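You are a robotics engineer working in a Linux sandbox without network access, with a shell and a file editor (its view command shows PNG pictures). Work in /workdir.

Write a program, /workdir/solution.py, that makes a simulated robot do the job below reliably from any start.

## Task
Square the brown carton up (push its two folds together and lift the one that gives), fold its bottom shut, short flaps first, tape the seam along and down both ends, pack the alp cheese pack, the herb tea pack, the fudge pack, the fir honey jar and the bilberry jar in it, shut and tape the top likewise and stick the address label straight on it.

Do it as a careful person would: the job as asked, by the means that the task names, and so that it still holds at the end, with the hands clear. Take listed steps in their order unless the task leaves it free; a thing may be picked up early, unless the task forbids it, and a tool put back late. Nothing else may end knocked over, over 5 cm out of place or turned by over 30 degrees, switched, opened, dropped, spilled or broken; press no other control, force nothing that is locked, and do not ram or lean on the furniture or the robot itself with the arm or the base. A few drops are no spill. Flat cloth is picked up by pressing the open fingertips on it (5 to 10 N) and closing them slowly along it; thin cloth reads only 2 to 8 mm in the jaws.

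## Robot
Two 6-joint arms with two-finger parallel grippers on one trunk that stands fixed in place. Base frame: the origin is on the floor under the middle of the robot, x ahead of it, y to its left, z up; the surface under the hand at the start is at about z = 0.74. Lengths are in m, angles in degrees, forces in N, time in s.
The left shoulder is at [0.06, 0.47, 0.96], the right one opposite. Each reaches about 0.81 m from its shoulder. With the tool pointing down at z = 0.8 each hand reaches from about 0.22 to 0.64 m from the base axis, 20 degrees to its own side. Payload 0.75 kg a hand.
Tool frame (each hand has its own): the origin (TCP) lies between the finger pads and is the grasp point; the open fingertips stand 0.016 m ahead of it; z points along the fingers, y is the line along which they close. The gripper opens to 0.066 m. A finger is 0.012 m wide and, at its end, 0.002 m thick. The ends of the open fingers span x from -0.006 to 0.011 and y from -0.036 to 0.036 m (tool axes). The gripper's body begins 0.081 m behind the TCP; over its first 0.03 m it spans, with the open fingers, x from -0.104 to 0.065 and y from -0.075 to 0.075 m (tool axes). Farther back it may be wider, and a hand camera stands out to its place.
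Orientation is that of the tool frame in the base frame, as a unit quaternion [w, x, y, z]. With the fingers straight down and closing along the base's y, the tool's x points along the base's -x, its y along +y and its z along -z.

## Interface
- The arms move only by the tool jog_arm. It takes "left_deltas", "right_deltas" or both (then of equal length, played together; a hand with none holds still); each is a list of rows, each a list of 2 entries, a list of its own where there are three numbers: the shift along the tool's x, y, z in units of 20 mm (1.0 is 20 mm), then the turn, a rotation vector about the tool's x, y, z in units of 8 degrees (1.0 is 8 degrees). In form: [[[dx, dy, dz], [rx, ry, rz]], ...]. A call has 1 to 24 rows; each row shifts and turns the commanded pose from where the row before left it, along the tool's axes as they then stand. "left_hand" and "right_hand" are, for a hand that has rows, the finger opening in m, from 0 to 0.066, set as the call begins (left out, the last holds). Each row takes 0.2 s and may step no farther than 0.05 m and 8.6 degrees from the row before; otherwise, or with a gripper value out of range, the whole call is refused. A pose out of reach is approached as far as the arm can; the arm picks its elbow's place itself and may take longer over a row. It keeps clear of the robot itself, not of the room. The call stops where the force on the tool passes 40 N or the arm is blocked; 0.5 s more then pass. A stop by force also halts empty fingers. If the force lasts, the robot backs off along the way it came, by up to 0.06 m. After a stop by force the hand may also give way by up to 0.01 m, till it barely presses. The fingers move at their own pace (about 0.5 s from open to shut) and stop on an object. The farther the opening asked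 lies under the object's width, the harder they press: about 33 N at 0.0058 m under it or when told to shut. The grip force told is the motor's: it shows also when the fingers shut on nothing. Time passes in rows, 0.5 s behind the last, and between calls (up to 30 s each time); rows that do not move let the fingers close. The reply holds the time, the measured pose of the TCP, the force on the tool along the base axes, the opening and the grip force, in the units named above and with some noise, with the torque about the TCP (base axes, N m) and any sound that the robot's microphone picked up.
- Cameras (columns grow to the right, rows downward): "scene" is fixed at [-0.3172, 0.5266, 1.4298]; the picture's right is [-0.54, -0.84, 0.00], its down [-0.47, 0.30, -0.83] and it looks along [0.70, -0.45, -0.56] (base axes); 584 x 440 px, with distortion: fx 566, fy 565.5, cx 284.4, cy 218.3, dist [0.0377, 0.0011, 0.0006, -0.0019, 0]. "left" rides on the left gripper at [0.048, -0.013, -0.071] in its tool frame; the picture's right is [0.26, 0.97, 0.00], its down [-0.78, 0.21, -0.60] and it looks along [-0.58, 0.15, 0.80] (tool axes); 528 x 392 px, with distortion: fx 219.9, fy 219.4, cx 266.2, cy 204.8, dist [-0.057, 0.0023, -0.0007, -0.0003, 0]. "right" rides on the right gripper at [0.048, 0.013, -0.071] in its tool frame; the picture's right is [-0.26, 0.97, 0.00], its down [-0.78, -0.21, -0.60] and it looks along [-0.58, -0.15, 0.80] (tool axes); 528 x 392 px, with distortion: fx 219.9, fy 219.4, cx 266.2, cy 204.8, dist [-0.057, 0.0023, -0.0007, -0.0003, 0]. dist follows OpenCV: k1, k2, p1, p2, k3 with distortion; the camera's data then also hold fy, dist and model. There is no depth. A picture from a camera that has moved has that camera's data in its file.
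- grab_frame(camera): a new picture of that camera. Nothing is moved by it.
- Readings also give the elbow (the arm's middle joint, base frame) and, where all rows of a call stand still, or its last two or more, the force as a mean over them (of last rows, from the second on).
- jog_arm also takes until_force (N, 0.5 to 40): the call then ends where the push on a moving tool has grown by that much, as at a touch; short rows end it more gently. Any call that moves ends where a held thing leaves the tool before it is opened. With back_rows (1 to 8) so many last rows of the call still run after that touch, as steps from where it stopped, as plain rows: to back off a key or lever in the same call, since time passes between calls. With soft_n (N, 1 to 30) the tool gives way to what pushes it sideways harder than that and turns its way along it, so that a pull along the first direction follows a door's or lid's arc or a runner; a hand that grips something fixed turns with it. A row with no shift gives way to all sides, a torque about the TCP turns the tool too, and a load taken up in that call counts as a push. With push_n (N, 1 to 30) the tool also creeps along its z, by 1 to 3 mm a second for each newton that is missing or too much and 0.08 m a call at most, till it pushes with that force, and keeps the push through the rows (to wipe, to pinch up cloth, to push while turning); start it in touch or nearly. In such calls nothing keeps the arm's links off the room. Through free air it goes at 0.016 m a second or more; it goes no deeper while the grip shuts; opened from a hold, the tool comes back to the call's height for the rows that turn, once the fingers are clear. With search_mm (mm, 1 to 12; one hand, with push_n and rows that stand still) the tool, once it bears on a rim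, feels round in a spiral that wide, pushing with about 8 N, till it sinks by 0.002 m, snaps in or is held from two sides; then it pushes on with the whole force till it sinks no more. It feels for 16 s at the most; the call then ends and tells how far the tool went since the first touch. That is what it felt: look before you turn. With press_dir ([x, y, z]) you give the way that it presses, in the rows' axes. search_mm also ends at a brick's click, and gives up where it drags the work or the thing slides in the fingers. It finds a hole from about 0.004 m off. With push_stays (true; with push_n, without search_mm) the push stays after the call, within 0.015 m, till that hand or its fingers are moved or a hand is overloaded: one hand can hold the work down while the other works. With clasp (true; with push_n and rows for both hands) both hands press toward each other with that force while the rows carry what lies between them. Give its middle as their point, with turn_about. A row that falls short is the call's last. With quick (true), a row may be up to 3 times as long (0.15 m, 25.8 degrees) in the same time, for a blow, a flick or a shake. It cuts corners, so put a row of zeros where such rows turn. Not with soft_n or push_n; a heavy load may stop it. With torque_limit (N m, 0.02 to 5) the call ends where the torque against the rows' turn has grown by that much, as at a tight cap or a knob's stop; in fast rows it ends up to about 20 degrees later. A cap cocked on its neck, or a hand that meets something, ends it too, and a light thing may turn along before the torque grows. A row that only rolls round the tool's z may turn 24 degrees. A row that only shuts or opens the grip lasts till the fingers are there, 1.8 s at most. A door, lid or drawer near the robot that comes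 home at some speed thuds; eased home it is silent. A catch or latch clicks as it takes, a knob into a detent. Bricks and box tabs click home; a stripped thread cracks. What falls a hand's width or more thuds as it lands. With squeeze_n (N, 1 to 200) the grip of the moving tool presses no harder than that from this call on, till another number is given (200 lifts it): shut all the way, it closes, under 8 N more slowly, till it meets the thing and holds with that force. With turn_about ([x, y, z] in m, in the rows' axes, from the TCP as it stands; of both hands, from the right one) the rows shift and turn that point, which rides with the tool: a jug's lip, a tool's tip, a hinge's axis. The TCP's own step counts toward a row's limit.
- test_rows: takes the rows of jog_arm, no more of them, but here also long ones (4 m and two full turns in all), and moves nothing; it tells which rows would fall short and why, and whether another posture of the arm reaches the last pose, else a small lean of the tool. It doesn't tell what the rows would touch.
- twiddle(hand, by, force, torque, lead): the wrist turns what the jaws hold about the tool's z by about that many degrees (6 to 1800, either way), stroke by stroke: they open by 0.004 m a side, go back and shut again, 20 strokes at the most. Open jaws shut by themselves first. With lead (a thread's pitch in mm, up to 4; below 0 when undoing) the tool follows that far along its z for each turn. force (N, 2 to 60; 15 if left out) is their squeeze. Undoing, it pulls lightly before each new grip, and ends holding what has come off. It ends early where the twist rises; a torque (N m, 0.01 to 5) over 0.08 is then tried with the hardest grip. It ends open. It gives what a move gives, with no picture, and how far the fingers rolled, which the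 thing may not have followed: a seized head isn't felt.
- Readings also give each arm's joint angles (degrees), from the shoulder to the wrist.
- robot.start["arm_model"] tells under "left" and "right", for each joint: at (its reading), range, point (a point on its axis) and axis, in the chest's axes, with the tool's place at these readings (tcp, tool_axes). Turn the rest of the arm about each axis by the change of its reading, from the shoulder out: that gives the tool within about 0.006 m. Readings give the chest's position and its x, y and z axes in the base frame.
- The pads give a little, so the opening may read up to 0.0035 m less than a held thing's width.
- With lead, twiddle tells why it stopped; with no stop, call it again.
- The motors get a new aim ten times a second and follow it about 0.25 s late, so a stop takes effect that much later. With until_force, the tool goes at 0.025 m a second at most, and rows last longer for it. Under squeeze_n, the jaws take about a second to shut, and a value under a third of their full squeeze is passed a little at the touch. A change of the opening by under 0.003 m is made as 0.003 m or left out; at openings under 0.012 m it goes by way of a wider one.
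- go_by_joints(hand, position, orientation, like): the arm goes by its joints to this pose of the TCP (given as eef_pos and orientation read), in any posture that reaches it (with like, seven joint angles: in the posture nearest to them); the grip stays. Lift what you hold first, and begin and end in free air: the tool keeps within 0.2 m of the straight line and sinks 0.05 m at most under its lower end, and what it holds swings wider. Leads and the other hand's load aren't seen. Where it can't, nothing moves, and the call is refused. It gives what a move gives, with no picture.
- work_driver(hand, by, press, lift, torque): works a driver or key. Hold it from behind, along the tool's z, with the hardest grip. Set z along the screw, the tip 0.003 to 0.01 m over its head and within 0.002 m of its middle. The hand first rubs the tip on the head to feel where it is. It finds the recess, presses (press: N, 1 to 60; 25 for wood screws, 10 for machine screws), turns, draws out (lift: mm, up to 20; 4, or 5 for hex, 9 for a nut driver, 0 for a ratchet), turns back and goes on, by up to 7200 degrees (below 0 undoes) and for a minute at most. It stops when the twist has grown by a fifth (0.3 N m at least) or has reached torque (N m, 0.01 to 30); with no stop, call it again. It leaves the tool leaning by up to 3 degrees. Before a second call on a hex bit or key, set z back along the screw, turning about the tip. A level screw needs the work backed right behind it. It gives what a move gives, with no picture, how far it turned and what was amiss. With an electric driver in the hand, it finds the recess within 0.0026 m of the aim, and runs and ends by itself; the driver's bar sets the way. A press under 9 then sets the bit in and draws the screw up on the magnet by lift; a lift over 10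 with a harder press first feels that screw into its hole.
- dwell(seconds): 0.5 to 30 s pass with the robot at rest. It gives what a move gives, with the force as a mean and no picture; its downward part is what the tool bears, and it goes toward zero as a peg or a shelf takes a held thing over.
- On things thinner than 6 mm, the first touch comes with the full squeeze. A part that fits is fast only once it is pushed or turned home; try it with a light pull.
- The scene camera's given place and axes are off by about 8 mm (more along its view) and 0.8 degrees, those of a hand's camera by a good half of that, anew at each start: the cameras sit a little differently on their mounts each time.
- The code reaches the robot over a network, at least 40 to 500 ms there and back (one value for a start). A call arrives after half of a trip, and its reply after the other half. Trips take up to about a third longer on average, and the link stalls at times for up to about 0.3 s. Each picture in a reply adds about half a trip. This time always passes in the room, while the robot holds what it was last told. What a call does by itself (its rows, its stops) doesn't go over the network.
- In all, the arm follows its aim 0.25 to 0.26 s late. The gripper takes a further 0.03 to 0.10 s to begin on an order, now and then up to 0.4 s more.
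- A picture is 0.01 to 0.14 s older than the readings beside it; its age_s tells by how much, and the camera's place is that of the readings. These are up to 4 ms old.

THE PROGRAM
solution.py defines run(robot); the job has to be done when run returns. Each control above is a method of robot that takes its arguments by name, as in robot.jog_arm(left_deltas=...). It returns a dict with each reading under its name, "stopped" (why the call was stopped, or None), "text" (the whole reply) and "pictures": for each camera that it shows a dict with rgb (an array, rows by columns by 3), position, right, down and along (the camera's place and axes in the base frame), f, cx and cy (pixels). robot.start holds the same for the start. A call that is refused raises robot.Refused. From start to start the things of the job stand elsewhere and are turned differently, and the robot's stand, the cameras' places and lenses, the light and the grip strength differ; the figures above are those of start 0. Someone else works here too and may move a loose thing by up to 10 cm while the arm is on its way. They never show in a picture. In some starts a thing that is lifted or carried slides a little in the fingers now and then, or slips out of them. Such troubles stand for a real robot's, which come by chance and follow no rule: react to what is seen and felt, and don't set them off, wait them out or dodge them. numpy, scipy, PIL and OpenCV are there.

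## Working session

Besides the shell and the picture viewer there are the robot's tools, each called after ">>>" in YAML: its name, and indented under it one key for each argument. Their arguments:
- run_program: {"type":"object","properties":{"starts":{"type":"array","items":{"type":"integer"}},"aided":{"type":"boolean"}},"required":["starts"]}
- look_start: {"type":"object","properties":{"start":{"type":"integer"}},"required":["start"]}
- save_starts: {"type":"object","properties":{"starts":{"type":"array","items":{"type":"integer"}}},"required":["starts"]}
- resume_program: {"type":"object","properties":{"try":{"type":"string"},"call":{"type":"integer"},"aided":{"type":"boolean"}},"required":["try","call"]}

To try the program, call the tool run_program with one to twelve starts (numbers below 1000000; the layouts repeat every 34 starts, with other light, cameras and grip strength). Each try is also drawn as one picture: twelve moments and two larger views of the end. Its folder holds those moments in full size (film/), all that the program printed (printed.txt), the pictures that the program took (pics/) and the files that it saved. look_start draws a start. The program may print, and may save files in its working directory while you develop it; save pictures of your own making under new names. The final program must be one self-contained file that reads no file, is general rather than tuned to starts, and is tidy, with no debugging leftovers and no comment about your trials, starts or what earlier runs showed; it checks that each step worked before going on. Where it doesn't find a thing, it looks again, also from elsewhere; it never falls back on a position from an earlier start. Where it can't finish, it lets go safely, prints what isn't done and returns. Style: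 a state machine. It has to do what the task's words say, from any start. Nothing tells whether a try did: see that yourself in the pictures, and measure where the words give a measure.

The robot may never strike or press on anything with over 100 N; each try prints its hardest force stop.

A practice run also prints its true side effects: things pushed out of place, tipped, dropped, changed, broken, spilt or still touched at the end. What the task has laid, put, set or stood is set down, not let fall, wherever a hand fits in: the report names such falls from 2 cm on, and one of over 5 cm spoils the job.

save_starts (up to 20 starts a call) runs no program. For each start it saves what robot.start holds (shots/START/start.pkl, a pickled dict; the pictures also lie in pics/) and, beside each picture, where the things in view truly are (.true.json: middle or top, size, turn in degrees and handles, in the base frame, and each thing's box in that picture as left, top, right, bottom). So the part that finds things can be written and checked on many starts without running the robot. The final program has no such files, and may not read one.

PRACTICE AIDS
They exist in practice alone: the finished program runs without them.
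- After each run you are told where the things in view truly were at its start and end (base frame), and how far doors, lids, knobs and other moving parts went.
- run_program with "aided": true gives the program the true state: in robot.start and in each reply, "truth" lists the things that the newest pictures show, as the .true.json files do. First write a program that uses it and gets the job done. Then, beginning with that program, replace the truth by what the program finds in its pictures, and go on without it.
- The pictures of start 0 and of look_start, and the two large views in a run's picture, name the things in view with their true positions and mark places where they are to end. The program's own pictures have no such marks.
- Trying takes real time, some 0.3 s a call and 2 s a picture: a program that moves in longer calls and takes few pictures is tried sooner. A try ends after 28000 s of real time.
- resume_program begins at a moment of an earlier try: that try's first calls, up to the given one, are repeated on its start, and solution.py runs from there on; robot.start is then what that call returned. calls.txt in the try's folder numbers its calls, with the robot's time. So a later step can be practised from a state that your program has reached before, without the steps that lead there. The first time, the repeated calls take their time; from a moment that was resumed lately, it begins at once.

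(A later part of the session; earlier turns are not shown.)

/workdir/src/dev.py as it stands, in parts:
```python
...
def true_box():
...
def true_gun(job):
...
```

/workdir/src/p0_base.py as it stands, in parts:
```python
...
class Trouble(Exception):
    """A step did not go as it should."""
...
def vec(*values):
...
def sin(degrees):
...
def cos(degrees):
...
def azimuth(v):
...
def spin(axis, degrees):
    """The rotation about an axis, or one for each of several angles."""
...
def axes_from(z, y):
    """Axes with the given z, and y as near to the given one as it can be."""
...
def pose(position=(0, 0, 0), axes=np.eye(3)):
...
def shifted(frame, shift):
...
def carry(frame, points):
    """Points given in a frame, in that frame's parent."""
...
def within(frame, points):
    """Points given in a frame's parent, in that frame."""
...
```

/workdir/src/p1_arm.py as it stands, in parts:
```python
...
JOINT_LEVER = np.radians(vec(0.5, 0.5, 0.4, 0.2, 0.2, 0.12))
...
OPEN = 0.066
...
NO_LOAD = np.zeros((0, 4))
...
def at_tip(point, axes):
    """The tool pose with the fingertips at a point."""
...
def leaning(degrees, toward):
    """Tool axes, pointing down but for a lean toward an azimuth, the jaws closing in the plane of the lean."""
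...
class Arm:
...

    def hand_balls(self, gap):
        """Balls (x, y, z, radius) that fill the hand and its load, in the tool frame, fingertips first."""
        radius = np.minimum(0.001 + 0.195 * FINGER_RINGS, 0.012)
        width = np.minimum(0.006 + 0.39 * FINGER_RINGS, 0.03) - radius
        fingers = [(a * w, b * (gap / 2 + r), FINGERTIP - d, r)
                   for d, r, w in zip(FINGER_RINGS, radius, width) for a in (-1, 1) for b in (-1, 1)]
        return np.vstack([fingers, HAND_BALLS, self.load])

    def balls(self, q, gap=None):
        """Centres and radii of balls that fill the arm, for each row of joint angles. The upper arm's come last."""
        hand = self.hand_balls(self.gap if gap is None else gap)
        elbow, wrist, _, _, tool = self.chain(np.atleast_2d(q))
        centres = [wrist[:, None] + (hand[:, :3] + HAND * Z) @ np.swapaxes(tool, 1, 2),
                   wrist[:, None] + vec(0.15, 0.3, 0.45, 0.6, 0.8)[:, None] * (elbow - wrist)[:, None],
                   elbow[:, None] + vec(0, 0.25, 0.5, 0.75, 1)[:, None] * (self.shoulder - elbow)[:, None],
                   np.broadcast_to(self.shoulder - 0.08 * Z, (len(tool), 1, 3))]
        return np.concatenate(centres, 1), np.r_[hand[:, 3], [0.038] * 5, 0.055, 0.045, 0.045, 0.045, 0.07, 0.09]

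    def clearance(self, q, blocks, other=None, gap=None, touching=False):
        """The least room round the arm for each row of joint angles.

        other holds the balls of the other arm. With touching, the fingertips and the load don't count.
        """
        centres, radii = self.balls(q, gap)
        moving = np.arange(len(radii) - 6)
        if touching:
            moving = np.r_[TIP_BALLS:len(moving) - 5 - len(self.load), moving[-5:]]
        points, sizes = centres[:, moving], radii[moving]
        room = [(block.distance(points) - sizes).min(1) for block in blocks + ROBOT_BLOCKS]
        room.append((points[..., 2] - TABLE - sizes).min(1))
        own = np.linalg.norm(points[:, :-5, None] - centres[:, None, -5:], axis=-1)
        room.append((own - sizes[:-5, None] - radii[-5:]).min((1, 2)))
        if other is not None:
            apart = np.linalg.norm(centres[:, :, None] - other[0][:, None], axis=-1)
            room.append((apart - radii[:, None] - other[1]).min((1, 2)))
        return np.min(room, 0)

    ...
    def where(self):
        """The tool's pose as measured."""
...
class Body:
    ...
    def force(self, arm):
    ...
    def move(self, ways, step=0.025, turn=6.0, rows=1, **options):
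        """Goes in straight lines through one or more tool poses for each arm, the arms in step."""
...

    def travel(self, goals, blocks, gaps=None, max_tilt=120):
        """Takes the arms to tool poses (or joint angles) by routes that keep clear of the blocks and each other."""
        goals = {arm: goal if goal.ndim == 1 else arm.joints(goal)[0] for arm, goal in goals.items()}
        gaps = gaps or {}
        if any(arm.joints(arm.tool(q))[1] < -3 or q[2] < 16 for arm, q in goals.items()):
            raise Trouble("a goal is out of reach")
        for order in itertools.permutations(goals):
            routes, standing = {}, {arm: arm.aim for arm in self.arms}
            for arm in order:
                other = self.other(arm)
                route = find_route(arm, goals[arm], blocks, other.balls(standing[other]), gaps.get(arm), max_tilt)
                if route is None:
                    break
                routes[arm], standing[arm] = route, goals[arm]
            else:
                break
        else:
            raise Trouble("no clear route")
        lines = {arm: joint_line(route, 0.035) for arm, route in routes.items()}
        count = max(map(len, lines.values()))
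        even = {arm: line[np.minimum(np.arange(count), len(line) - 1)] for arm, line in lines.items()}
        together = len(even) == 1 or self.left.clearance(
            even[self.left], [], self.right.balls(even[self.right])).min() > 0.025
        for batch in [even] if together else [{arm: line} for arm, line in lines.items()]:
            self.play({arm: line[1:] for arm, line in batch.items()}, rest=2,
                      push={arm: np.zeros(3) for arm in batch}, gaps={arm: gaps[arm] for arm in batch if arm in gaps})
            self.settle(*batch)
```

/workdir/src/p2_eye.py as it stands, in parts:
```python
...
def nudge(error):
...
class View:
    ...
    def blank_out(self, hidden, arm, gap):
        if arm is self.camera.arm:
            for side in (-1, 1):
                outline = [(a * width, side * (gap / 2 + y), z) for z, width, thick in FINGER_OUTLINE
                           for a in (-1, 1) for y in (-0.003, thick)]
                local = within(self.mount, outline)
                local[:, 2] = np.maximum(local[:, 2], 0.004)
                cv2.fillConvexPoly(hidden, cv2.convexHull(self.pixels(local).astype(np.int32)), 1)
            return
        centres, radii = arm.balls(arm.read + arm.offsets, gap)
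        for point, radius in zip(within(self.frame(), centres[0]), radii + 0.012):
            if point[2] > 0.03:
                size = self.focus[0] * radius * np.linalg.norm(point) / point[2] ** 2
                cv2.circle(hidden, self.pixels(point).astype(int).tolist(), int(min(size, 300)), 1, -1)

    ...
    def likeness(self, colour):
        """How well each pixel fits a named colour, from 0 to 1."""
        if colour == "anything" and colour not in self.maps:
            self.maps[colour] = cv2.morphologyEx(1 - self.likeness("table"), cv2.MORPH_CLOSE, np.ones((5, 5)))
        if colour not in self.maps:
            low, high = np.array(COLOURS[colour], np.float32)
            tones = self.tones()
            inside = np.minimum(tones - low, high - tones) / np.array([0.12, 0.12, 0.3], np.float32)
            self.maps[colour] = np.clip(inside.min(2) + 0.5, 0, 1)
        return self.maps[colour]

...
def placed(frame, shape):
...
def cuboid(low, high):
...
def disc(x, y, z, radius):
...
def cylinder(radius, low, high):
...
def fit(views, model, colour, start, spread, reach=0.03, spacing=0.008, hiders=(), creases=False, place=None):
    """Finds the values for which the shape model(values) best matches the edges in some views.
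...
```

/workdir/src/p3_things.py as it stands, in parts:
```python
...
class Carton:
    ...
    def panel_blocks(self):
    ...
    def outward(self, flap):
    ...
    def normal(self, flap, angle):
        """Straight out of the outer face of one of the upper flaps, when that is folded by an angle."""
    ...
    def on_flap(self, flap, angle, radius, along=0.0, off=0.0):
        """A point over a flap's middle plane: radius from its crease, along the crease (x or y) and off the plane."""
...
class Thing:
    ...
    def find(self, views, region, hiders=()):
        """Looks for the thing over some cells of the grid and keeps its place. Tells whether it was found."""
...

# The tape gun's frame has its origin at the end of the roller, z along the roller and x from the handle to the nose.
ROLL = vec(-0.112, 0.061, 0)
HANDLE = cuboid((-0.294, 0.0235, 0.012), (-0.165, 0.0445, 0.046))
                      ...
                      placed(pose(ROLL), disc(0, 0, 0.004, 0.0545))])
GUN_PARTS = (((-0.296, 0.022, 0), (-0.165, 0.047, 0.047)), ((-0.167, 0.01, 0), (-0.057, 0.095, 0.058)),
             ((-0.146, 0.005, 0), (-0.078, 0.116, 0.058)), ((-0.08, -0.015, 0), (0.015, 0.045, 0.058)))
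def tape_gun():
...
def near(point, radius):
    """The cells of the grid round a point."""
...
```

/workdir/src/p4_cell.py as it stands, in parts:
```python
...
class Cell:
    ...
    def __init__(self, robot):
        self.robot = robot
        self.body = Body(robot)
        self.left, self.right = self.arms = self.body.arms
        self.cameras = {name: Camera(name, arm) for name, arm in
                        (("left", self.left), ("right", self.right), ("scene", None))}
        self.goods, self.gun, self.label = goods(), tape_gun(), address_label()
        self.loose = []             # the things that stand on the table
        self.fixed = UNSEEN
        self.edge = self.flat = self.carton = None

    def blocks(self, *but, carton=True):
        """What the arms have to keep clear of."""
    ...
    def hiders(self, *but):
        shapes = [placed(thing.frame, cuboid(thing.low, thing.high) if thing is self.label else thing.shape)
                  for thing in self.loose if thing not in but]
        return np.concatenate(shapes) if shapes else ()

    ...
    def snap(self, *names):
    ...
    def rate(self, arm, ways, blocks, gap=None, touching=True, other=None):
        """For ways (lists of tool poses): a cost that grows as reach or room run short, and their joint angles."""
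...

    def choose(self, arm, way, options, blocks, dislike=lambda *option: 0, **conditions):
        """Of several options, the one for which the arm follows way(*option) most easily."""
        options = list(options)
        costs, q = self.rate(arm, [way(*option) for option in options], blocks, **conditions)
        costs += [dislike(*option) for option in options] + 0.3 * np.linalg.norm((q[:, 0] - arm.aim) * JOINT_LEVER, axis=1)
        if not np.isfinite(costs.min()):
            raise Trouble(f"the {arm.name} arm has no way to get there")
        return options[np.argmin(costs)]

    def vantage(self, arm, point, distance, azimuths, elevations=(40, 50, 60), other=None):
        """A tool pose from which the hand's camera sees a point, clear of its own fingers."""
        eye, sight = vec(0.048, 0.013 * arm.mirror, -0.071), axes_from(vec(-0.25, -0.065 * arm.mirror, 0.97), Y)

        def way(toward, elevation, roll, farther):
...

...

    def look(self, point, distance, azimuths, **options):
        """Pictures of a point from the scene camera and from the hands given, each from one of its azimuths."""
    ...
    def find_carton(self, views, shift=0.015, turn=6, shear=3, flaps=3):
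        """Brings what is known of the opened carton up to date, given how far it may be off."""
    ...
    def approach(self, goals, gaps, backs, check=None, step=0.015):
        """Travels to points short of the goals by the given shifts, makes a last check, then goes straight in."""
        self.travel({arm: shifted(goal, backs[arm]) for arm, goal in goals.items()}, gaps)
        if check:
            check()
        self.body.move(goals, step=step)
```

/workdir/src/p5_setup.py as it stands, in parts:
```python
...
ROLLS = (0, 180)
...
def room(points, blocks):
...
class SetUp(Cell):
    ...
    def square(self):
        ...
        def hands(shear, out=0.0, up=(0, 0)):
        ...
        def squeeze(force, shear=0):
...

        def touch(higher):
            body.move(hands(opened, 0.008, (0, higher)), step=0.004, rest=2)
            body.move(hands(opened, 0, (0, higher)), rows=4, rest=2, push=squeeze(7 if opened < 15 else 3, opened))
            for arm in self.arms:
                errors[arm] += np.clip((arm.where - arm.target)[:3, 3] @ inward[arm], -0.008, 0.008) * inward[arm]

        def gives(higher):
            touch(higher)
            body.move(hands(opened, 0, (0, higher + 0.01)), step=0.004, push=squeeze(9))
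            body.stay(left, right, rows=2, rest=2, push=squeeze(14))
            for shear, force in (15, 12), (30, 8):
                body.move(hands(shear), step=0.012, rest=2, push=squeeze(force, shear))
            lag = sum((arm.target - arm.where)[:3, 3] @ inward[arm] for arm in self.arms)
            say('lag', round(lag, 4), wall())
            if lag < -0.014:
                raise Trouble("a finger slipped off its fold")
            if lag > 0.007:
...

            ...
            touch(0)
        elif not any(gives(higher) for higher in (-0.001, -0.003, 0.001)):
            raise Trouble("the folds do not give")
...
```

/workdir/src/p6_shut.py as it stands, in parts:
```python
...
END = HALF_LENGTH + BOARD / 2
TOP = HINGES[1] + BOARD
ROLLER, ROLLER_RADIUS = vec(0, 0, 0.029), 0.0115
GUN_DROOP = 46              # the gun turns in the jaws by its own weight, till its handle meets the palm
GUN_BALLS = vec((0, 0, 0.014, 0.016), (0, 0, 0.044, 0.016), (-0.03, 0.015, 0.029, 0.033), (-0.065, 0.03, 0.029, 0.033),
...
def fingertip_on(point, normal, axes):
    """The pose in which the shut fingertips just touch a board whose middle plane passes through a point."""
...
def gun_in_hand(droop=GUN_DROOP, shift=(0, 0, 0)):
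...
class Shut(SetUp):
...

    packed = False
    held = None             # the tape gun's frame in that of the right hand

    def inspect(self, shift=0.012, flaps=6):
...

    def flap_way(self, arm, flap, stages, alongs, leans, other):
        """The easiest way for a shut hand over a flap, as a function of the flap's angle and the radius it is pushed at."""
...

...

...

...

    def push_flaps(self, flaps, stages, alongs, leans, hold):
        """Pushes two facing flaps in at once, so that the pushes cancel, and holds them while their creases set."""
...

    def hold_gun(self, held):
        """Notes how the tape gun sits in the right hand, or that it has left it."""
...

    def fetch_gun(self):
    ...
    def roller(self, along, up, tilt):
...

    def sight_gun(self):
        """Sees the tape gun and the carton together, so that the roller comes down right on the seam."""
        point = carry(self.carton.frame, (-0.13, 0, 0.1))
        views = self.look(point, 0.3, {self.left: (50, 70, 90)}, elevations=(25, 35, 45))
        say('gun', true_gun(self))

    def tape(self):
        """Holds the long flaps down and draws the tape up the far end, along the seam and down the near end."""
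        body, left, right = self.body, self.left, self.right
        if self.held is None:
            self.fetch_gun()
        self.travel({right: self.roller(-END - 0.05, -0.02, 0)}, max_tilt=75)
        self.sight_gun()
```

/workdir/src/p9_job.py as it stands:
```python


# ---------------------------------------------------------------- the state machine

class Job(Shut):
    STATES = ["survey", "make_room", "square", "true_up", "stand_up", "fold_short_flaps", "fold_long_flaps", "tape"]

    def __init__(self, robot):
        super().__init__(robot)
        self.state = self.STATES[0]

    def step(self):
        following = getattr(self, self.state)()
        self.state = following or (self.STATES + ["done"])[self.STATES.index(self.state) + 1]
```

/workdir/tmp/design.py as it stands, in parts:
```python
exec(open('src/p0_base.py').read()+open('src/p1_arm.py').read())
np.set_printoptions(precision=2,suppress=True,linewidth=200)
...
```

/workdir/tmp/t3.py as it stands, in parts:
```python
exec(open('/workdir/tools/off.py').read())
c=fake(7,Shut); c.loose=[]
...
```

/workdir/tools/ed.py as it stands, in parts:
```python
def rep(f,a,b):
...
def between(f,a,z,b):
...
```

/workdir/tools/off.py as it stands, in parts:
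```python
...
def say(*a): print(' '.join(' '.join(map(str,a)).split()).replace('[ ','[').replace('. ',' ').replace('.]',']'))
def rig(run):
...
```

View /workdir/tmp/m.png

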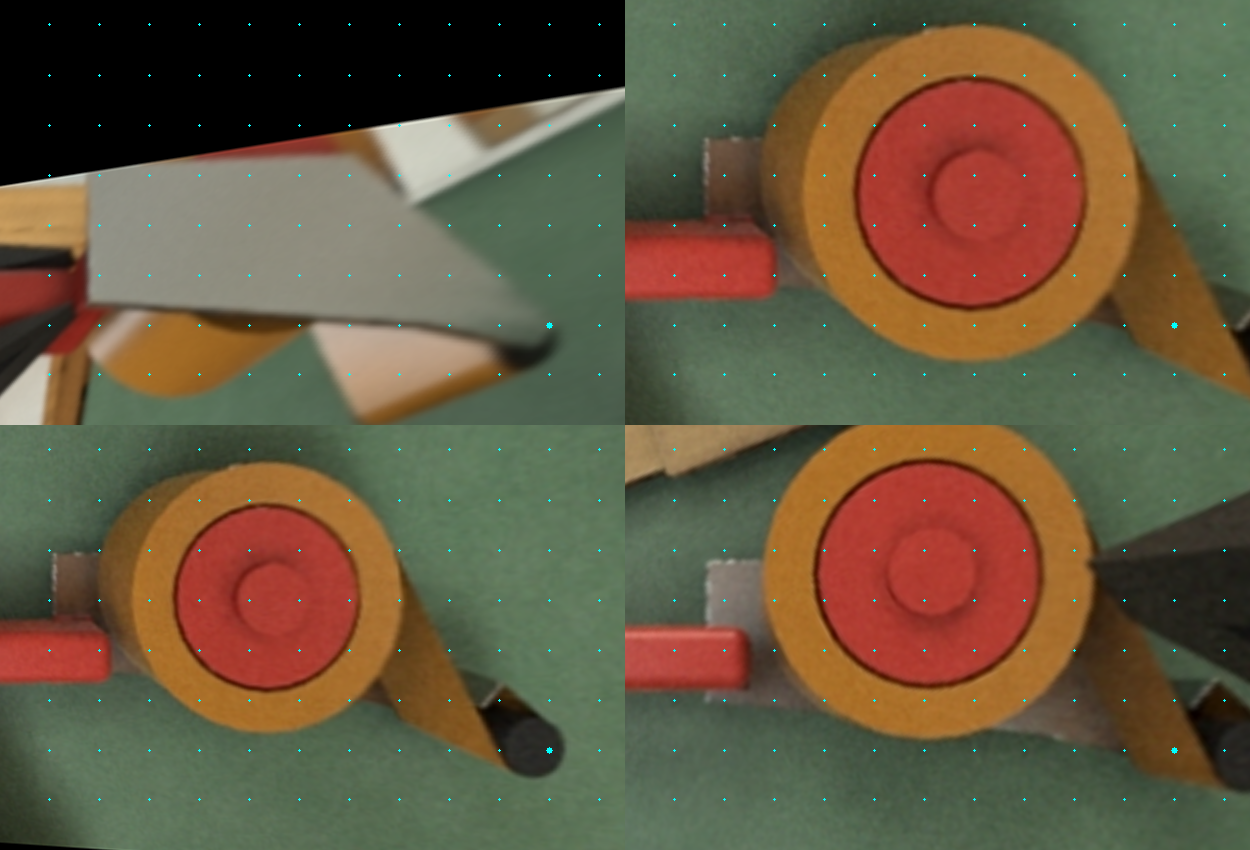

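```bash
cd /workdir; cat > tmp/e.py <<'E'
exec(open('/workdir/tools/ed.py').read())
# --- arm
rep('p1_arm.py','''            room.append((apart - radii[:, None] - other[1]).min((1, 2)))''','''            room.append((apart - radii[:, None] - other[1]).min((1, 2)) - 0.008)''')
rep('p1_arm.py','''    def travel(self, goals, blocks''','''    def trim(self, *arms, tolerance=0.0015):
        """In free air, moves the hands on till they are measured where they were told to go."""
        for _ in range(2):
            goals = {arm: arm.target for arm in arms if np.linalg.norm(
                carry(arm.where, arm.push_point) - carry(arm.target, arm.push_point)) > tolerance}
            for arm in goals:
                error = np.clip(arm.read + arm.offsets - arm.aim, -4, 4)
                arm.aim, arm.sent = arm.aim + error, arm.sent + error
            if goals:
                self.move(goals, rest=1)

    def travel(self, goals, blocks''')
rep('p2_eye.py','''        centres, radii = arm.balls(arm.read + arm.offsets, gap)
''','''        centres, radii = arm.balls(arm.read + arm.offsets, gap, NO_LOAD)
''')
rep('p1_arm.py','def hand_balls(self, gap):','def hand_balls(self, gap, load):')
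rep('p1_arm.py','HAND_BALLS, self.load])','HAND_BALLS, load])')
rep('p1_arm.py','def balls(self, q, gap=None):','def balls(self, q, gap=None, load=None):')
rep('p1_arm.py','self.hand_balls(self.gap if gap is None else gap)','self.hand_balls(self.gap if gap is None else gap, self.load if load is None else load)')
rep('p1_arm.py','''    def clearance(self, q''','''    def apart(self, q, other, gap=None):
        """The room left to the balls of the other arm, for each row of joint angles."""
        centres, radii = self.balls(q, gap)
        distances = np.linalg.norm(centres[:, :, None] - other[0][:, None], axis=-1)
        return (distances - radii[:, None] - other[1]).min((1, 2)) - 0.008

    def clearance(self, q''')
between('p1_arm.py','            apart = np.linalg.norm(centres[:, :, None]','        return np.min(room, 0)','''            room.append(self.apart(q, other, gap))
''')
rep('p1_arm.py','''self.left.clearance(
            even[self.left], [], self.right.balls(even[self.right])).min() > 0.025''','''self.left.apart(even[self.left], self.right.balls(even[self.right])).min() > 0.025''')
# --- things
between('p3_things.py','ROLL = vec(','GUN_PARTS =','''ROLL, ROLLER, ROLLER_RADIUS = vec(-0.112, 0.061, 0), vec(-0.006, 0.001, 0.029), 0.012
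GUN = np.concatenate([
    cuboid((-0.294, 0.0235, 0.012), (-0.165, 0.0445, 0.046)),
    placed(pose(ROLL), cylinder(0.0545, 0.004, 0.054)), placed(pose(ROLL), disc(0, 0, 0.004, 0.0545)),
    placed(pose(ROLLER), cylinder(ROLLER_RADIUS, -0.026, 0.027)), disc(*ROLLER[:2], 0.002, ROLLER_RADIUS),
    [((-0.06, 0.075, 0.005), (0.043, -0.08, 0), (0, 0, 0.048)),                 # the tape on its way to the roller
     ((-0.186, 0.075, 0.002), (0.106, 0, 0), (0, -0.058, 0)),                   # the side plate
     ((-0.003, 0.01, 0.002), (-0.077, 0.065, 0), (-0.1, 0, 0)),
     ((-0.186, 0.017, 0.002), (0.18, -0.02, 0), (0, 0.013, 0))]])
''')
rep('p3_things.py',"has its origin at the end of the roller,","has its origin on the side plate at the nose,")
# --- cell
rep('p4_cell.py','''        self.edge = self.flat = self.carton = None
''','''        self.edge = self.flat = self.carton = None
        self.held = None            # the tape gun's frame in that of the right hand, while that holds it
''')
rep('p4_cell.py','''        return np.concatenate(shapes) if shapes else ()''','''        if self.held is not None and self.gun not in but:
            shapes.append(placed(self.right.where @ self.held, GUN))
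        return np.concatenate(shapes) if shapes else ()''')
between('p4_cell.py','    def choose(self','    def vantage(','''    def ranked(self, arm, way, options, blocks, dislike=lambda *option: 0, **conditions):
        """The options for which the arm can follow way(*option), the easiest first: cost, option, joint angles."""
        options = list(options)
        costs, q = self.rate(arm, [way(*option) for option in options], blocks, **conditions)
        costs += [dislike(*option) for option in options] + 0.3 * np.linalg.norm((q[:, 0] - arm.aim) * JOINT_LEVER, axis=1)
        if not np.isfinite(costs.min()):
            raise Trouble(f"the {arm.name} arm has no way to get there")
        return [(costs[k], options[k], q[k]) for k in np.argsort(costs) if np.isfinite(costs[k])]

    def choose(self, *arguments, **conditions):
        return self.ranked(*arguments, **conditions)[0][1]

    def choose_pair(self, lefts, rights, gap, dislike):
        """Of the ranked options of both arms, the easiest two with which they keep clear of each other."""
        pairs = sorted(((a[0] + b[0] + dislike(a[1], b[1]), a, b) for a in lefts[:60] for b in rights[:60]),
                       key=lambda pair: pair[0])
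        best, least = None, np.inf
        for cost, left, right in pairs:
            if cost > least:
                break
            apart = self.left.apart(left[2], self.right.balls(right[2], gap), gap).min()
            cost += 3 * max(1 - apart / 0.03, 0) ** 2
            if apart > 0.005 and cost < least:
                best, least = {self.left: left[1], self.right: right[1]}, cost
        if not best:
            raise Trouble("the hands would be in each other's way")
        say(best.values(), round(least, 2))
        return best

''')
rep('p4_cell.py','''        if check:
            check()
''','''        if check:
            check()
        self.body.trim(*goals, tolerance=0.003)
''')
# --- squaring
between('p5_setup.py','        def touch(higher):','            body.move(hands(opened, 0, (0, higher + 0.01))','''        def touch(higher):
            body.move(hands(opened, 0.008, (0, higher)), step=0.004, rest=2, push=squeeze(0))
            body.trim(right)
            body.move(hands(opened, 0, (0, higher)), rows=4, rest=2, push=squeeze(7 if opened < 15 else 3, opened))
            ahead = {arm: (arm.where - arm.target)[:3, 3] @ inward[arm] for arm in self.arms}
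            say('ahead', *ahead.values(), right.tip)
            if sum(ahead.values()) > 0.01:
                return False
            for arm in self.arms:
                errors[arm] += np.clip(ahead[arm], -0.008, 0.008) * inward[arm]
            return True

        def gives(higher):
            if not touch(higher):
                return False
''')
rep('p5_setup.py','(-0.001, -0.003, 0.001)','(-0.002, -0.005, 0, -0.003)')
# --- flaps and tape
between('p6_shut.py','ROLLER, ROLLER_RADIUS =','GUN_DROOP','')
rep('p6_shut.py',"    held = None             # the tape gun's frame in that of the right hand\n",'')
between('p6_shut.py','    def flap_way(','    def hold_gun(','''    def push_flaps(self, flaps, stages, force, hold):
        """Pushes two facing flaps in at once, so that the pushes cancel, and holds them while their creases set.

        stages holds the flaps' angles on the way, each with the radius at which they are pushed.
        """
        carton, body = self.carton, self.body

        def hand(arm, angle, radius, along, lean, swing, roll):
            axes = leaning(lean, azimuth(arm.shoulder - carton.frame[:3, 3]) + swing) @ spin(Z, roll)
            return fingertip_on(carton.on_flap(flaps[arm], angle, radius, along), carton.normal(flaps[arm], angle), axes)

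        def ranking(arm):
            others = [block for k, block in enumerate(carton.panel_blocks[:8]) if k != 4 + flaps[arm]]
            options = itertools.product((0, -0.025, 0.025), (8, 18, 28, 38), (-50, -25, 0, 25, 50), range(0, 360, 45))
            return self.ranked(arm, lambda *option: [shifted(hand(arm, *stages[0], *option), 0.04 * Z)]
                               + [hand(arm, *stage, *option) for stage in stages[::3]], options,
                               self.blocks(carton=False) + others, lambda along, lean, *_: 4 * abs(along) + lean / 100, gap=0)

        chosen = self.choose_pair(*map(ranking, self.arms), 0, lambda left, right: 25 * abs(left[0] - right[0]))
        ways = {arm: [hand(arm, *stage, *option) for stage in stages] for arm, option in chosen.items()}
        self.approach({arm: shifted(way[0], 0.015 * carton.normal(flaps[arm], stages[0][0])) for arm, way in ways.items()},
                      dict.fromkeys(ways, 0), dict.fromkeys(ways, 0.04 * Z), self.confirm_carton)
        body.move({arm: way[:-2] for arm, way in ways.items()}, step=0.01, rest=0)
        body.move({arm: way[-2:] for arm, way in ways.items()}, step=0.01, rest=hold,
                  push={arm: -force * carton.normal(flaps[arm], stages[-1][0]) for arm in ways})
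        say('held', true_box(), [((a.where - a.target)[:3, 3] * 1000).round() for a in self.arms])
        body.move({arm: way[-2:3:-1] for arm, way in ways.items()}, step=0.015, rest=0, push=dict.fromkeys(ways, 0 * Z))
        body.move({arm: shifted(arm.target, 0.05 * Z) for arm in ways})

    def fold_short_flaps(self):
        self.inspect(0.025)
        for deepest, hold in ((130, 40), (133, 90), (None, 0)) if self.packed else ((146, 40), (150, 70), (None, 0)):
            angles = self.carton.upper[::2]
            if min(angles) > (84.5 if deepest else 82):
                return
            if deepest is None:
                raise Trouble("the short flaps don't stay down")
            stages = [(angle, np.interp(angle, (90, 115), (0.06, 0.042))) for angle in np.linspace(min(angles) - 4, deepest, 10)]
            self.push_flaps({self.left: 0, self.right: 2}, stages, 2, hold)
            self.carton.upper[::2], self.carton.shear = 88, 90
            self.inspect(flaps=(8, 5, 8, 5))

    def fold_long_flaps(self):
        self.inspect()
        for hold in 30, 60, 0:
            angles = self.carton.upper[1::2]
            if min(angles) > (54 if hold else 48):
                return
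            if not hold:
                raise Trouble("the long flaps don't stay down")
            stages = [(angle, np.interp(angle, (-40, 0), (0.08, 0.055))) for angle in np.linspace(min(angles) - 4, 91, 10)]
            self.push_flaps({self.left: 3, self.right: 1}, stages, 7, hold)
            self.carton.upper[:] = 90, 60, 90, 60
            self.inspect(flaps=(1, 8, 1, 8))

''')
between('p6_shut.py','    def sight_gun(',None,'''    def sight_gun(self):
        """Sees the tape gun and the carton together, so that the roller comes down right on the seam."""
        point, seam = carry(self.carton.frame, (-0.14, 0, 0.08)), azimuth(self.carton.frame[:3, 0])
        views = self.look(point, 0.3, {self.left: seam - vec(90, 75, 60)}, elevations=(40, 50, 60))
        views += self.look(point, 0.3, {self.left: seam - vec(20, 0, -15)}, elevations=(40, 50, 60))[:1]
        self.find_carton(views, 0.006, 3, 1, (1, 4, 1, 4))

        def held(values):
            return nudge(values[3:]) @ gun_in_hand(values[0], (values[1], 0, values[2]))

        result = fit(views, lambda values: placed(self.right.where @ held(values), GUN), "anything",
                     np.r_[GUN_DROOP, np.zeros(8)], (6, 0.012, 0.006, 0.002, 0.002, 0.002, 1, 1, 1), 0.03,
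                     hiders=np.concatenate([self.carton.shape, self.hiders(self.gun)]))
        say('gun', result.values, round(result.support, 2), result.marks, true_gun(self))
        if result.support < 0.15:
            raise Trouble("the tape gun does not show in the hand")
        self.hold_gun(held(result.values))

    def press_down(self, hands, gap, force):
        """The left hand comes down on the carton's top in the easiest of some poses, given in the carton's frame."""
        left, frame = self.left, self.carton.frame
        other = self.right.balls(self.right.aim)
        goal = frame @ self.choose(left, lambda hand: [shifted(frame @ hand, 0.07 * Z), frame @ hand], zip(hands),
                                   self.blocks(carton=False), gap=gap, other=other)[0]
        self.approach({left: shifted(goal, 0.006 * Z)}, {left: gap}, {left: 0.065 * Z}, step=0.01)
        self.body.move({left: goal}, rows=4, rest=2, push={left: -force * Z})

    def roll(self, stages, force, step=0.006, rest=1):
        """Leads the roller through stages (along, up, tilt), pushing along and up with the two forces given."""
        push = self.carton.frame[:3, :3] @ (force[0], 0, force[1])
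        self.body.move({self.right: [self.roller(*stage) for stage in stages]}, step=step, turn=3, rest=rest,
                       push={self.right: push})
        self.snap('scene'); say(stages[-1], true_gun(self))

    def tape(self):
        """Holds the long flaps down and draws the tape up the far end, along the seam and down the near end."""
        body, left, right = self.body, self.left, self.right
        wall, top = END + ROLLER_RADIUS, ROLLER_RADIUS
        if self.held is None:
            self.fetch_gun()
        self.travel({right: self.roller(-wall - 0.04, -0.02, 0)}, max_tilt=75)
        self.sight_gun()
        self.press_down([at_tip(vec(0.08, 0, TOP), axes_from(-Z - lean * X, Y) @ spin(Z, roll))
                         for lean in (0.55, 0.4) for roll in ROLLS], OPEN, 15)
        self.roll([(-wall - 0.012, -0.05, -3)], (0, 0), 0.012)
        body.trim(right)
        self.roll([(-wall, -0.05, -3)], (0, 0), 0.004)
        self.roll([(-wall, -0.05, -3)], (5, 0), rest=3)
        self.roll([(-wall, -0.002, 0)], (4, 0))
        self.roll([(-END - top * cos(a), top * sin(a), a / 9) for a in (30, 60, 90)], (0, -4), 0.003)
        self.roll([(-0.08, top, 15), (0, top, 15)], (0, -5))
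        body.move({left: shifted(left.target, 0.04 * Z)}, step=0.008, push={left: 0 * Z})
        self.carton.upper[:] = 90
        self.press_down([at_tip(vec(0, -0.066, TOP + 0.002), leaning(lean, toward) @ spin(Z, roll))
                         for lean, toward in ((42, -65), (48, -75)) for roll in ROLLS], 0, 12)
        self.roll([(0.06, top, 25), (END - 0.002, top, 38)], (0, -5))
        self.roll([(END + 0.009, top + 0.002, 42), (wall + 0.004, top - 0.001, 45), (wall + 0.008, 0.005, 48),
                   (wall + 0.005, -0.003, 50)], (0, 0), 0.004)
        self.roll([(wall, -0.01, 52)], (-4, 0), 0.004)
        self.roll([(wall, -0.035, 52)], (-5, 0), 0.005)
        self.roll([(wall, -0.06, 52)], (-5, 0), 0.005)
        self.roll([(wall + 0.01, -0.06, 52)], (0, 0), 0.005)
        self.roll([(wall + 0.025, -0.055, 52)], (0, 0), 0.005)
        self.roll([(wall + 0.025, -0.01, 52)], (0, 0), 0.008)
        self.roll([(wall + 0.025, 0.05, 50)], (0, 0), 0.012)
        self.roll([(0, 0.09, 20)], (0, 0), 0.02)
        body.move({left: shifted(left.target, 0.05 * Z - 0.02 * self.carton.outward(1))}, step=0.01, push={left: 0 * Z})
''')
rep('p9_job.py','"tape"]','"tape", "return_gun"]')
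E
python tmp/e.py; bash tools/mk.sh j; python -c "import solution"
cat > tmp/a.py <<'E'
exec(open('/workdir/tools/off.py').read())
r=rig('057_start8'); j=snap('057_start8',183)
for n in 39,51,171:
    g=tape_gun(); V=r.upto(n,2); g.find(V[:1],near(vec(0.6,-0.47),0.12)); say(g.place,g.last)
V=r.upto(183,2)
held=lambda v: nudge(v[3:]) @ gun_in_hand(v[0], (v[1], 0, v[2]))
res=fit(V,lambda v: placed(j.right.where@held(v),GUN),"anything",np.r_[GUN_DROOP, np.zeros(8)], (6, 0.012, 0.006, 0.002, 0.002, 0.002, 1, 1, 1), 0.03,hiders=j.carton.shape)
say(res, within(j.carton.frame,carry(j.right.where@held(res.values),0.029*Z))-TOP*Z)
E
python tmp/a.py
```

```text
[0.621 -0.405 9.706] (np.float64(0.7598838806152344), np.float64(0.7593582887700535))
[0.599 -0.529 -13.782] (np.float64(0.7033970355987549), np.float64(0.8091168091168092))
[0.599 -0.53 -13.846] (np.float64(0.7354696989059448), np.float64(0.8540145985401459))
Fit(values=array([46.599, 0.003, -0.003, 0 , 0.001, -0 , 0.12 , -0.009, -0.27 ]), spread=array([1.36 , 0.004, 0.003, 0.002, 0.002, 0.002, 0.669, 0.987, 0.673]), support=np.float64(0.4929078014184397), marks=np.int64(272)) [-0.175 0.005 -0.031]
```

>>> run_program:
  starts: [4,8,19]
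  aided: true

```text
start 4: the program ran to its end; ended at 396 s after 236 calls; force stops 0; side effects: none; picture: runs/058_start4/film.png
truly, at the start (base frame, m): brown carton middle [0.271, 0.074, 0.742], turned -78.0 degrees; alp cheese pack middle [0.249, 0.256, 0.761], turned 179.0 degrees; brown carton inside top [0.222, 0.064, 0.828], turned -78.0 degrees; herb tea pack middle [0.317, 0.451, 0.762], turned -71.0 degrees; fudge pack middle [0.364, 0.299, 0.756], turned -11.0 degrees; fir honey jar middle [0.474, 0.462, 0.764], turned -168.0 degrees; bilberry jar middle [0.515, 0.333, 0.764], turned -174.0 degrees; address label middle [0.265, -0.484, 0.815], turned -121.0 degrees; brown carton back top flap middle [0.402, -0.072, 0.752], turned to 0.0 degrees (shut 90.0, open 0.0); brown carton back wall middle [0.305, -0.092, 0.752], turned to 178.0 degrees (shut 90.0, open 0.0); brown carton front top flap middle [0.368, 0.095, 0.742], turned to 0.0 degrees (shut 90.0, open 0.0); brown carton left top flap middle [0.357, 0.128, 0.749], turned to 0.0 degrees (shut 90.0, open 0.0); brown carton left wall middle [0.264, 0.109, 0.749], turned to 2.0 degrees (shut 90.0, open 0.0); brown carton back bottom flap middle [0.209, -0.112, 0.752], turned to 0.0 degrees (shut 90.0, open 0.0); brown carton left bottom flap middle [0.171, 0.089, 0.749], turned to 0.0 degrees (shut 90.0, open 0.0); leaflet middle [0.702, 0.076, 0.873], turned -95.0 degrees
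truly, at the end (base frame, m): brown carton middle [0.294, -0.127, 0.881], turned -33.0 degrees; alp cheese pack middle [0.249, 0.256, 0.761], turned 179.0 degrees; brown carton inside top [0.341, -0.054, 0.931], turned -33.0 degrees; herb tea pack middle [0.317, 0.451, 0.762], turned -71.0 degrees; fudge pack middle [0.364, 0.299, 0.756], turned -11.0 degrees; fir honey jar middle [0.474, 0.462, 0.764], turned -168.0 degrees; bilberry jar middle [0.515, 0.333, 0.764], turned -174.0 degrees; address label middle [0.265, -0.484, 0.815], turned -121.0 degrees; brown carton back bottom flap middle [0.363, -0.016, 0.937], turned to 90.3 degrees (shut 90.0, open 0.0); red tape gun middle [0.473, -0.318, 0.769], turned 3.0 degrees; brown carton back wall middle [0.386, 0.02, 0.881], turned to 89.4 degrees (shut 90.0, open 0.0); brown carton left bottom flap middle [0.274, -0.01, 0.933], turned to 90.3 degrees (shut 90.0, open 0.0); brown carton right bottom flap middle [0.406, -0.097, 0.933], turned to 90.1 degrees (shut 90.0, open 0.0); brown carton front bottom flap middle [0.317, -0.091, 0.937], turned to 90.2 degrees (shut 90.0, open 0.0); brown carton left wall middle [0.238, 0.013, 0.881], turned to 90.6 degrees (shut 90.0, open 0.0); brown carton right wall middle [0.443, -0.119, 0.881], turned to 90.6 degrees (shut 90.0, open 0.0)
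truly, parts that move: brown carton back top flap turns from 90 (shut) to 0 (open) degrees: 0 at the start, -0.3 to 1.5 on the way, 0.4 at the end; brown carton back wall turns from 90 (shut) to 0 (open) degrees: 178 at the start, 45 to 178 on the way, 89.4 at the end; brown carton front top flap turns from 90 (shut) to 0 (open) degrees: 0 at the start, -0.4 to 2.9 on the way, 1 at the end; brown carton left top flap turns from 90 (shut) to 0 (open) degrees: 0 at the start, 0 to 0 on the way, 0 at the end; brown carton left wall turns from 90 (shut) to 0 (open) degrees: 2 at the start, 2 to 135 on the way, 90.6 at the end; brown carton back bottom flap turns from 90 (shut) to 0 (open) degrees: 0 at the start, -2.6 to 90.3 on the way, 90.3 at the end; brown carton left bottom flap turns from 90 (shut) to 0 (open) degrees: 0 at the start, 0 to 146.7 on the way, 90.3 at the end; brown carton front bottom flap turns from 90 (shut) to 0 (open) degrees: 0 at the start, -0.5 to 90.3 on the way, 90.2 at the end

start 8: the program ran to its end; ended at 373 s after 216 calls; force stops 0; side effects: w tape gun is still touched; picture: runs/058_start8/film.png
truly, at the start (base frame, m): brown carton middle [0.307, -0.055, 0.742], turned -59.0 degrees; alp cheese pack middle [0.343, 0.34, 0.761], turned 3.0 degrees; brown carton inside top [0.265, -0.081, 0.828], turned -59.0 degrees; herb tea pack middle [0.582, 0.154, 0.762], turned -50.0 degrees; fudge pack middle [0.334, 0.189, 0.756], turned 69.0 degrees; fir honey jar middle [0.227, 0.194, 0.764], turned -135.0 degrees; bilberry jar middle [0.426, 0.223, 0.764], turned -172.0 degrees; address label middle [0.289, -0.568, 0.815], turned -72.0 degrees; brown carton back wall middle [0.395, -0.201, 0.752],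 turned to 178.0 degrees (shut 90.0, open 0.0); brown carton back top flap middle [0.479, -0.15, 0.752], turned to 0.0 degrees (shut 90.0, open 0.0); brown carton back bottom flap middle [0.31, -0.252, 0.752], turned to 0.0 degrees (shut 90.0, open 0.0); red tape gun middle [0.469, -0.379, 0.769], turned 10.0 degrees; brown carton left top flap middle [0.371, 0.024, 0.749], turned to 0.0 degrees (shut 90.0, open 0.0); brown carton front top flap middle [0.392, -0.004, 0.742], turned to 0.0 degrees (shut 90.0, open 0.0); brown carton left wall middle [0.289, -0.025, 0.749], turned to 2.0 degrees (shut 90.0, open 0.0); brown carton front bottom flap middle [0.222, -0.106, 0.742], turned to 0.0 degrees (shut 90.0, open 0.0)
truly, at the end (base frame, m): brown carton middle [0.301, -0.129, 0.881], turned -33.0 degrees; alp cheese pack middle [0.343, 0.34, 0.761], turned 3.0 degrees; brown carton inside top [0.349, -0.057, 0.931], turned -33.0 degrees; herb tea pack middle [0.582, 0.154, 0.762], turned -50.0 degrees; fudge pack middle [0.334, 0.189, 0.756], turned 69.0 degrees; fir honey jar middle [0.227, 0.194, 0.764], turned -135.0 degrees; bilberry jar middle [0.426, 0.223, 0.764], turned -172.0 degrees; address label middle [0.289, -0.568, 0.815], turned -72.0 degrees; brown carton left bottom flap middle [0.282, -0.013, 0.933], turned to 90.3 degrees (shut 90.0, open 0.0); red tape gun middle [0.386, -0.087, 1.101], turned -35.0 degrees; brown carton front bottom flap middle [0.325, -0.093, 0.937], turned to 90.3 degrees (shut 90.0, open 0.0); brown carton left wall middle [0.246, 0.01, 0.881], turned to 90.8 degrees (shut 90.0, open 0.0); brown carton back bottom flap middle [0.37, -0.019, 0.937], turned to 90.3 degrees (shut 90.0, open 0.0); brown carton right bottom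 flap middle [0.413, -0.099, 0.933], turned to 90.2 degrees (shut 90.0, open 0.0); brown carton back wall middle [0.394, 0.018, 0.881], turned to 89.2 degrees (shut 90.0, open 0.0); brown carton left top flap middle [0.246, 0.011, 0.787], turned to -0.0 degrees (shut 90.0, open 0.0)
truly, parts that move: brown carton back wall turns from 90 (shut) to 0 (open) degrees: 178 at the start, 45 to 178 on the way, 89.2 at the end; brown carton back top flap turns from 90 (shut) to 0 (open) degrees: 0 at the start, -0.2 to 2.8 on the way, 2.8 at the end; brown carton back bottom flap turns from 90 (shut) to 0 (open) degrees: 0 at the start, -2.7 to 90.3 on the way, 90.3 at the end; brown carton left top flap turns from 90 (shut) to 0 (open) degrees: 0 at the start, 0 to 0 on the way, -0 at the end; brown carton front top flap turns from 90 (shut) to 0 (open) degrees: 0 at the start, -0.5 to 1.6 on the way, -0.2 at the end; brown carton left wall turns from 90 (shut) to 0 (open) degrees: 2 at the start, 2 to 135 on the way, 90.8 at the end; brown carton front bottom flap turns from 90 (shut) to 0 (open) degrees: 0 at the start, 0 to 90.3 on the way, 90.3 at the end; brown carton left bottom flap turns from 90 (shut) to 0 (open) degrees: 0 at the start, 0 to 145 on the way, 90.3 at the end

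start 19: the program ran to its end; ended at 232 s after 139 calls; force stops 0; side effects: w carton back bottom is still touched; w carton front bottom is still touched; picture: runs/058_start19/film.png
truly, at the start (base frame, m): brown carton middle [0.454, 0.193, 0.742], turned -85.0 degrees; alp cheese pack middle [0.413, 0.384, 0.761], turned 50.0 degrees; brown carton inside top [0.404, 0.189, 0.828], turned -85.0 degrees; herb tea pack middle [0.594, 0.365, 0.762], turned -34.0 degrees; fudge pack middle [0.616, 0.505, 0.756], turned 20.0 degrees; fir honey jar middle [0.458, 0.491, 0.764], turned 47.0 degrees; bilberry jar middle [0.714, 0.472, 0.764], turned -84.0 degrees; address label middle [0.527, -0.366, 0.815], turned -110.0 degrees; brown carton back bottom flap middle [0.37, 0.015, 0.752], turned to 0.0 degrees (shut 90.0, open 0.0); brown carton front bottom flap middle [0.355, 0.185, 0.742], turned to 0.0 degrees (shut 90.0, open 0.0); brown carton back wall middle [0.468, 0.023, 0.752], turned to 178.0 degrees (shut 90.0, open 0.0); brown carton left bottom flap middle [0.356, 0.22, 0.749], turned to 0.0 degrees (shut 90.0, open 0.0); brown carton left wall middle [0.451, 0.228, 0.749], turned to 2.0 degrees (shut 90.0, open 0.0); brown carton back top flap middle [0.567, 0.032, 0.752], turned to 0.0 degrees (shut 90.0, open 0.0); brown carton front top flap middle [0.552, 0.201, 0.742], turned to 0.0 degrees (shut 90.0, open 0.0); brown carton left top flap middle [0.546, 0.236, 0.749], turned to 0.0 degrees (shut 90.0, open 0.0)
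truly, at the end (base frame, m): brown carton middle [0.379, -0.043, 0.881], turned -42.0 degrees; alp cheese pack middle [0.413, 0.384, 0.761], turned 50.0 degrees; brown carton inside top [0.438, 0.022, 0.93], turned -42.0 degrees; herb tea pack middle [0.594, 0.365, 0.762], turned -34.0 degrees; fudge pack middle [0.616, 0.505, 0.756], turned 20.0 degrees; fir honey jar middle [0.458, 0.491, 0.764], turned 47.0 degrees; bilberry jar middle [0.714, 0.472, 0.764], turned -84.0 degrees; address label middle [0.527, -0.366, 0.815], turned -110.0 degrees; brown carton back bottom flap middle [0.498, 0.082, 0.977], turned to 3.8 degrees (shut 90.0, open 0.0); brown carton front bottom flap middle [0.386, -0.035, 0.979], turned to 12.1 degrees (shut 90.0, open 0.0); brown carton back wall middle [0.498, 0.083, 0.878], turned to 91.3 degrees (shut 90.0, open 0.0); brown carton right bottom flap middle [0.5, -0.033, 0.944], turned to 72.9 degrees (shut 90.0, open 0.0); brown carton left bottom flap middle [0.38, 0.073, 0.934], turned to 86.3 degrees (shut 90.0, open 0.0); brown carton left wall middle [0.348, 0.102, 0.88], turned to 88.7 degrees (shut 90.0, open 0.0); brown carton right wall middle [0.529, -0.062, 0.88], turned to 88.7 degrees (shut 90.0, open 0.0); brown carton back top flap middle [0.489, 0.073, 0.781], turned to 15.4 degrees (shut 90.0, open 0.0)
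truly, parts that move: brown carton back bottom flap turns from 90 (shut) to 0 (open) degrees: 0 at the start, -2.7 to 3.8 on the way, 3.8 at the end; brown carton front bottom flap turns from 90 (shut) to 0 (open) degrees: 0 at the start, -1.5 to 12.1 on the way, 12.1 at the end; brown carton back wall turns from 90 (shut) to 0 (open) degrees: 178 at the start, 45 to 178 on the way, 91.3 at the end; brown carton left bottom flap turns from 90 (shut) to 0 (open) degrees: 0 at the start, 0 to 143.2 on the way, 86.3 at the end; brown carton left wall turns from 90 (shut) to 0 (open) degrees: 2 at the start, 2 to 135 on the way, 88.7 at the end; brown carton back top flap turns from 90 (shut) to 0 (open) degrees: 0 at the start, 0 to 15.4 on the way, 15.4 at the end; brown carton front top flap turns from 90 (shut) to 0 (open) degrees: 0 at the start, 0 to 0.3 on the way, 0 at the end; brown carton left top flap turns from 90 (shut) to 0 (open) degrees: 0 at the start, 0 to 0 on the way, 0 at the end
```

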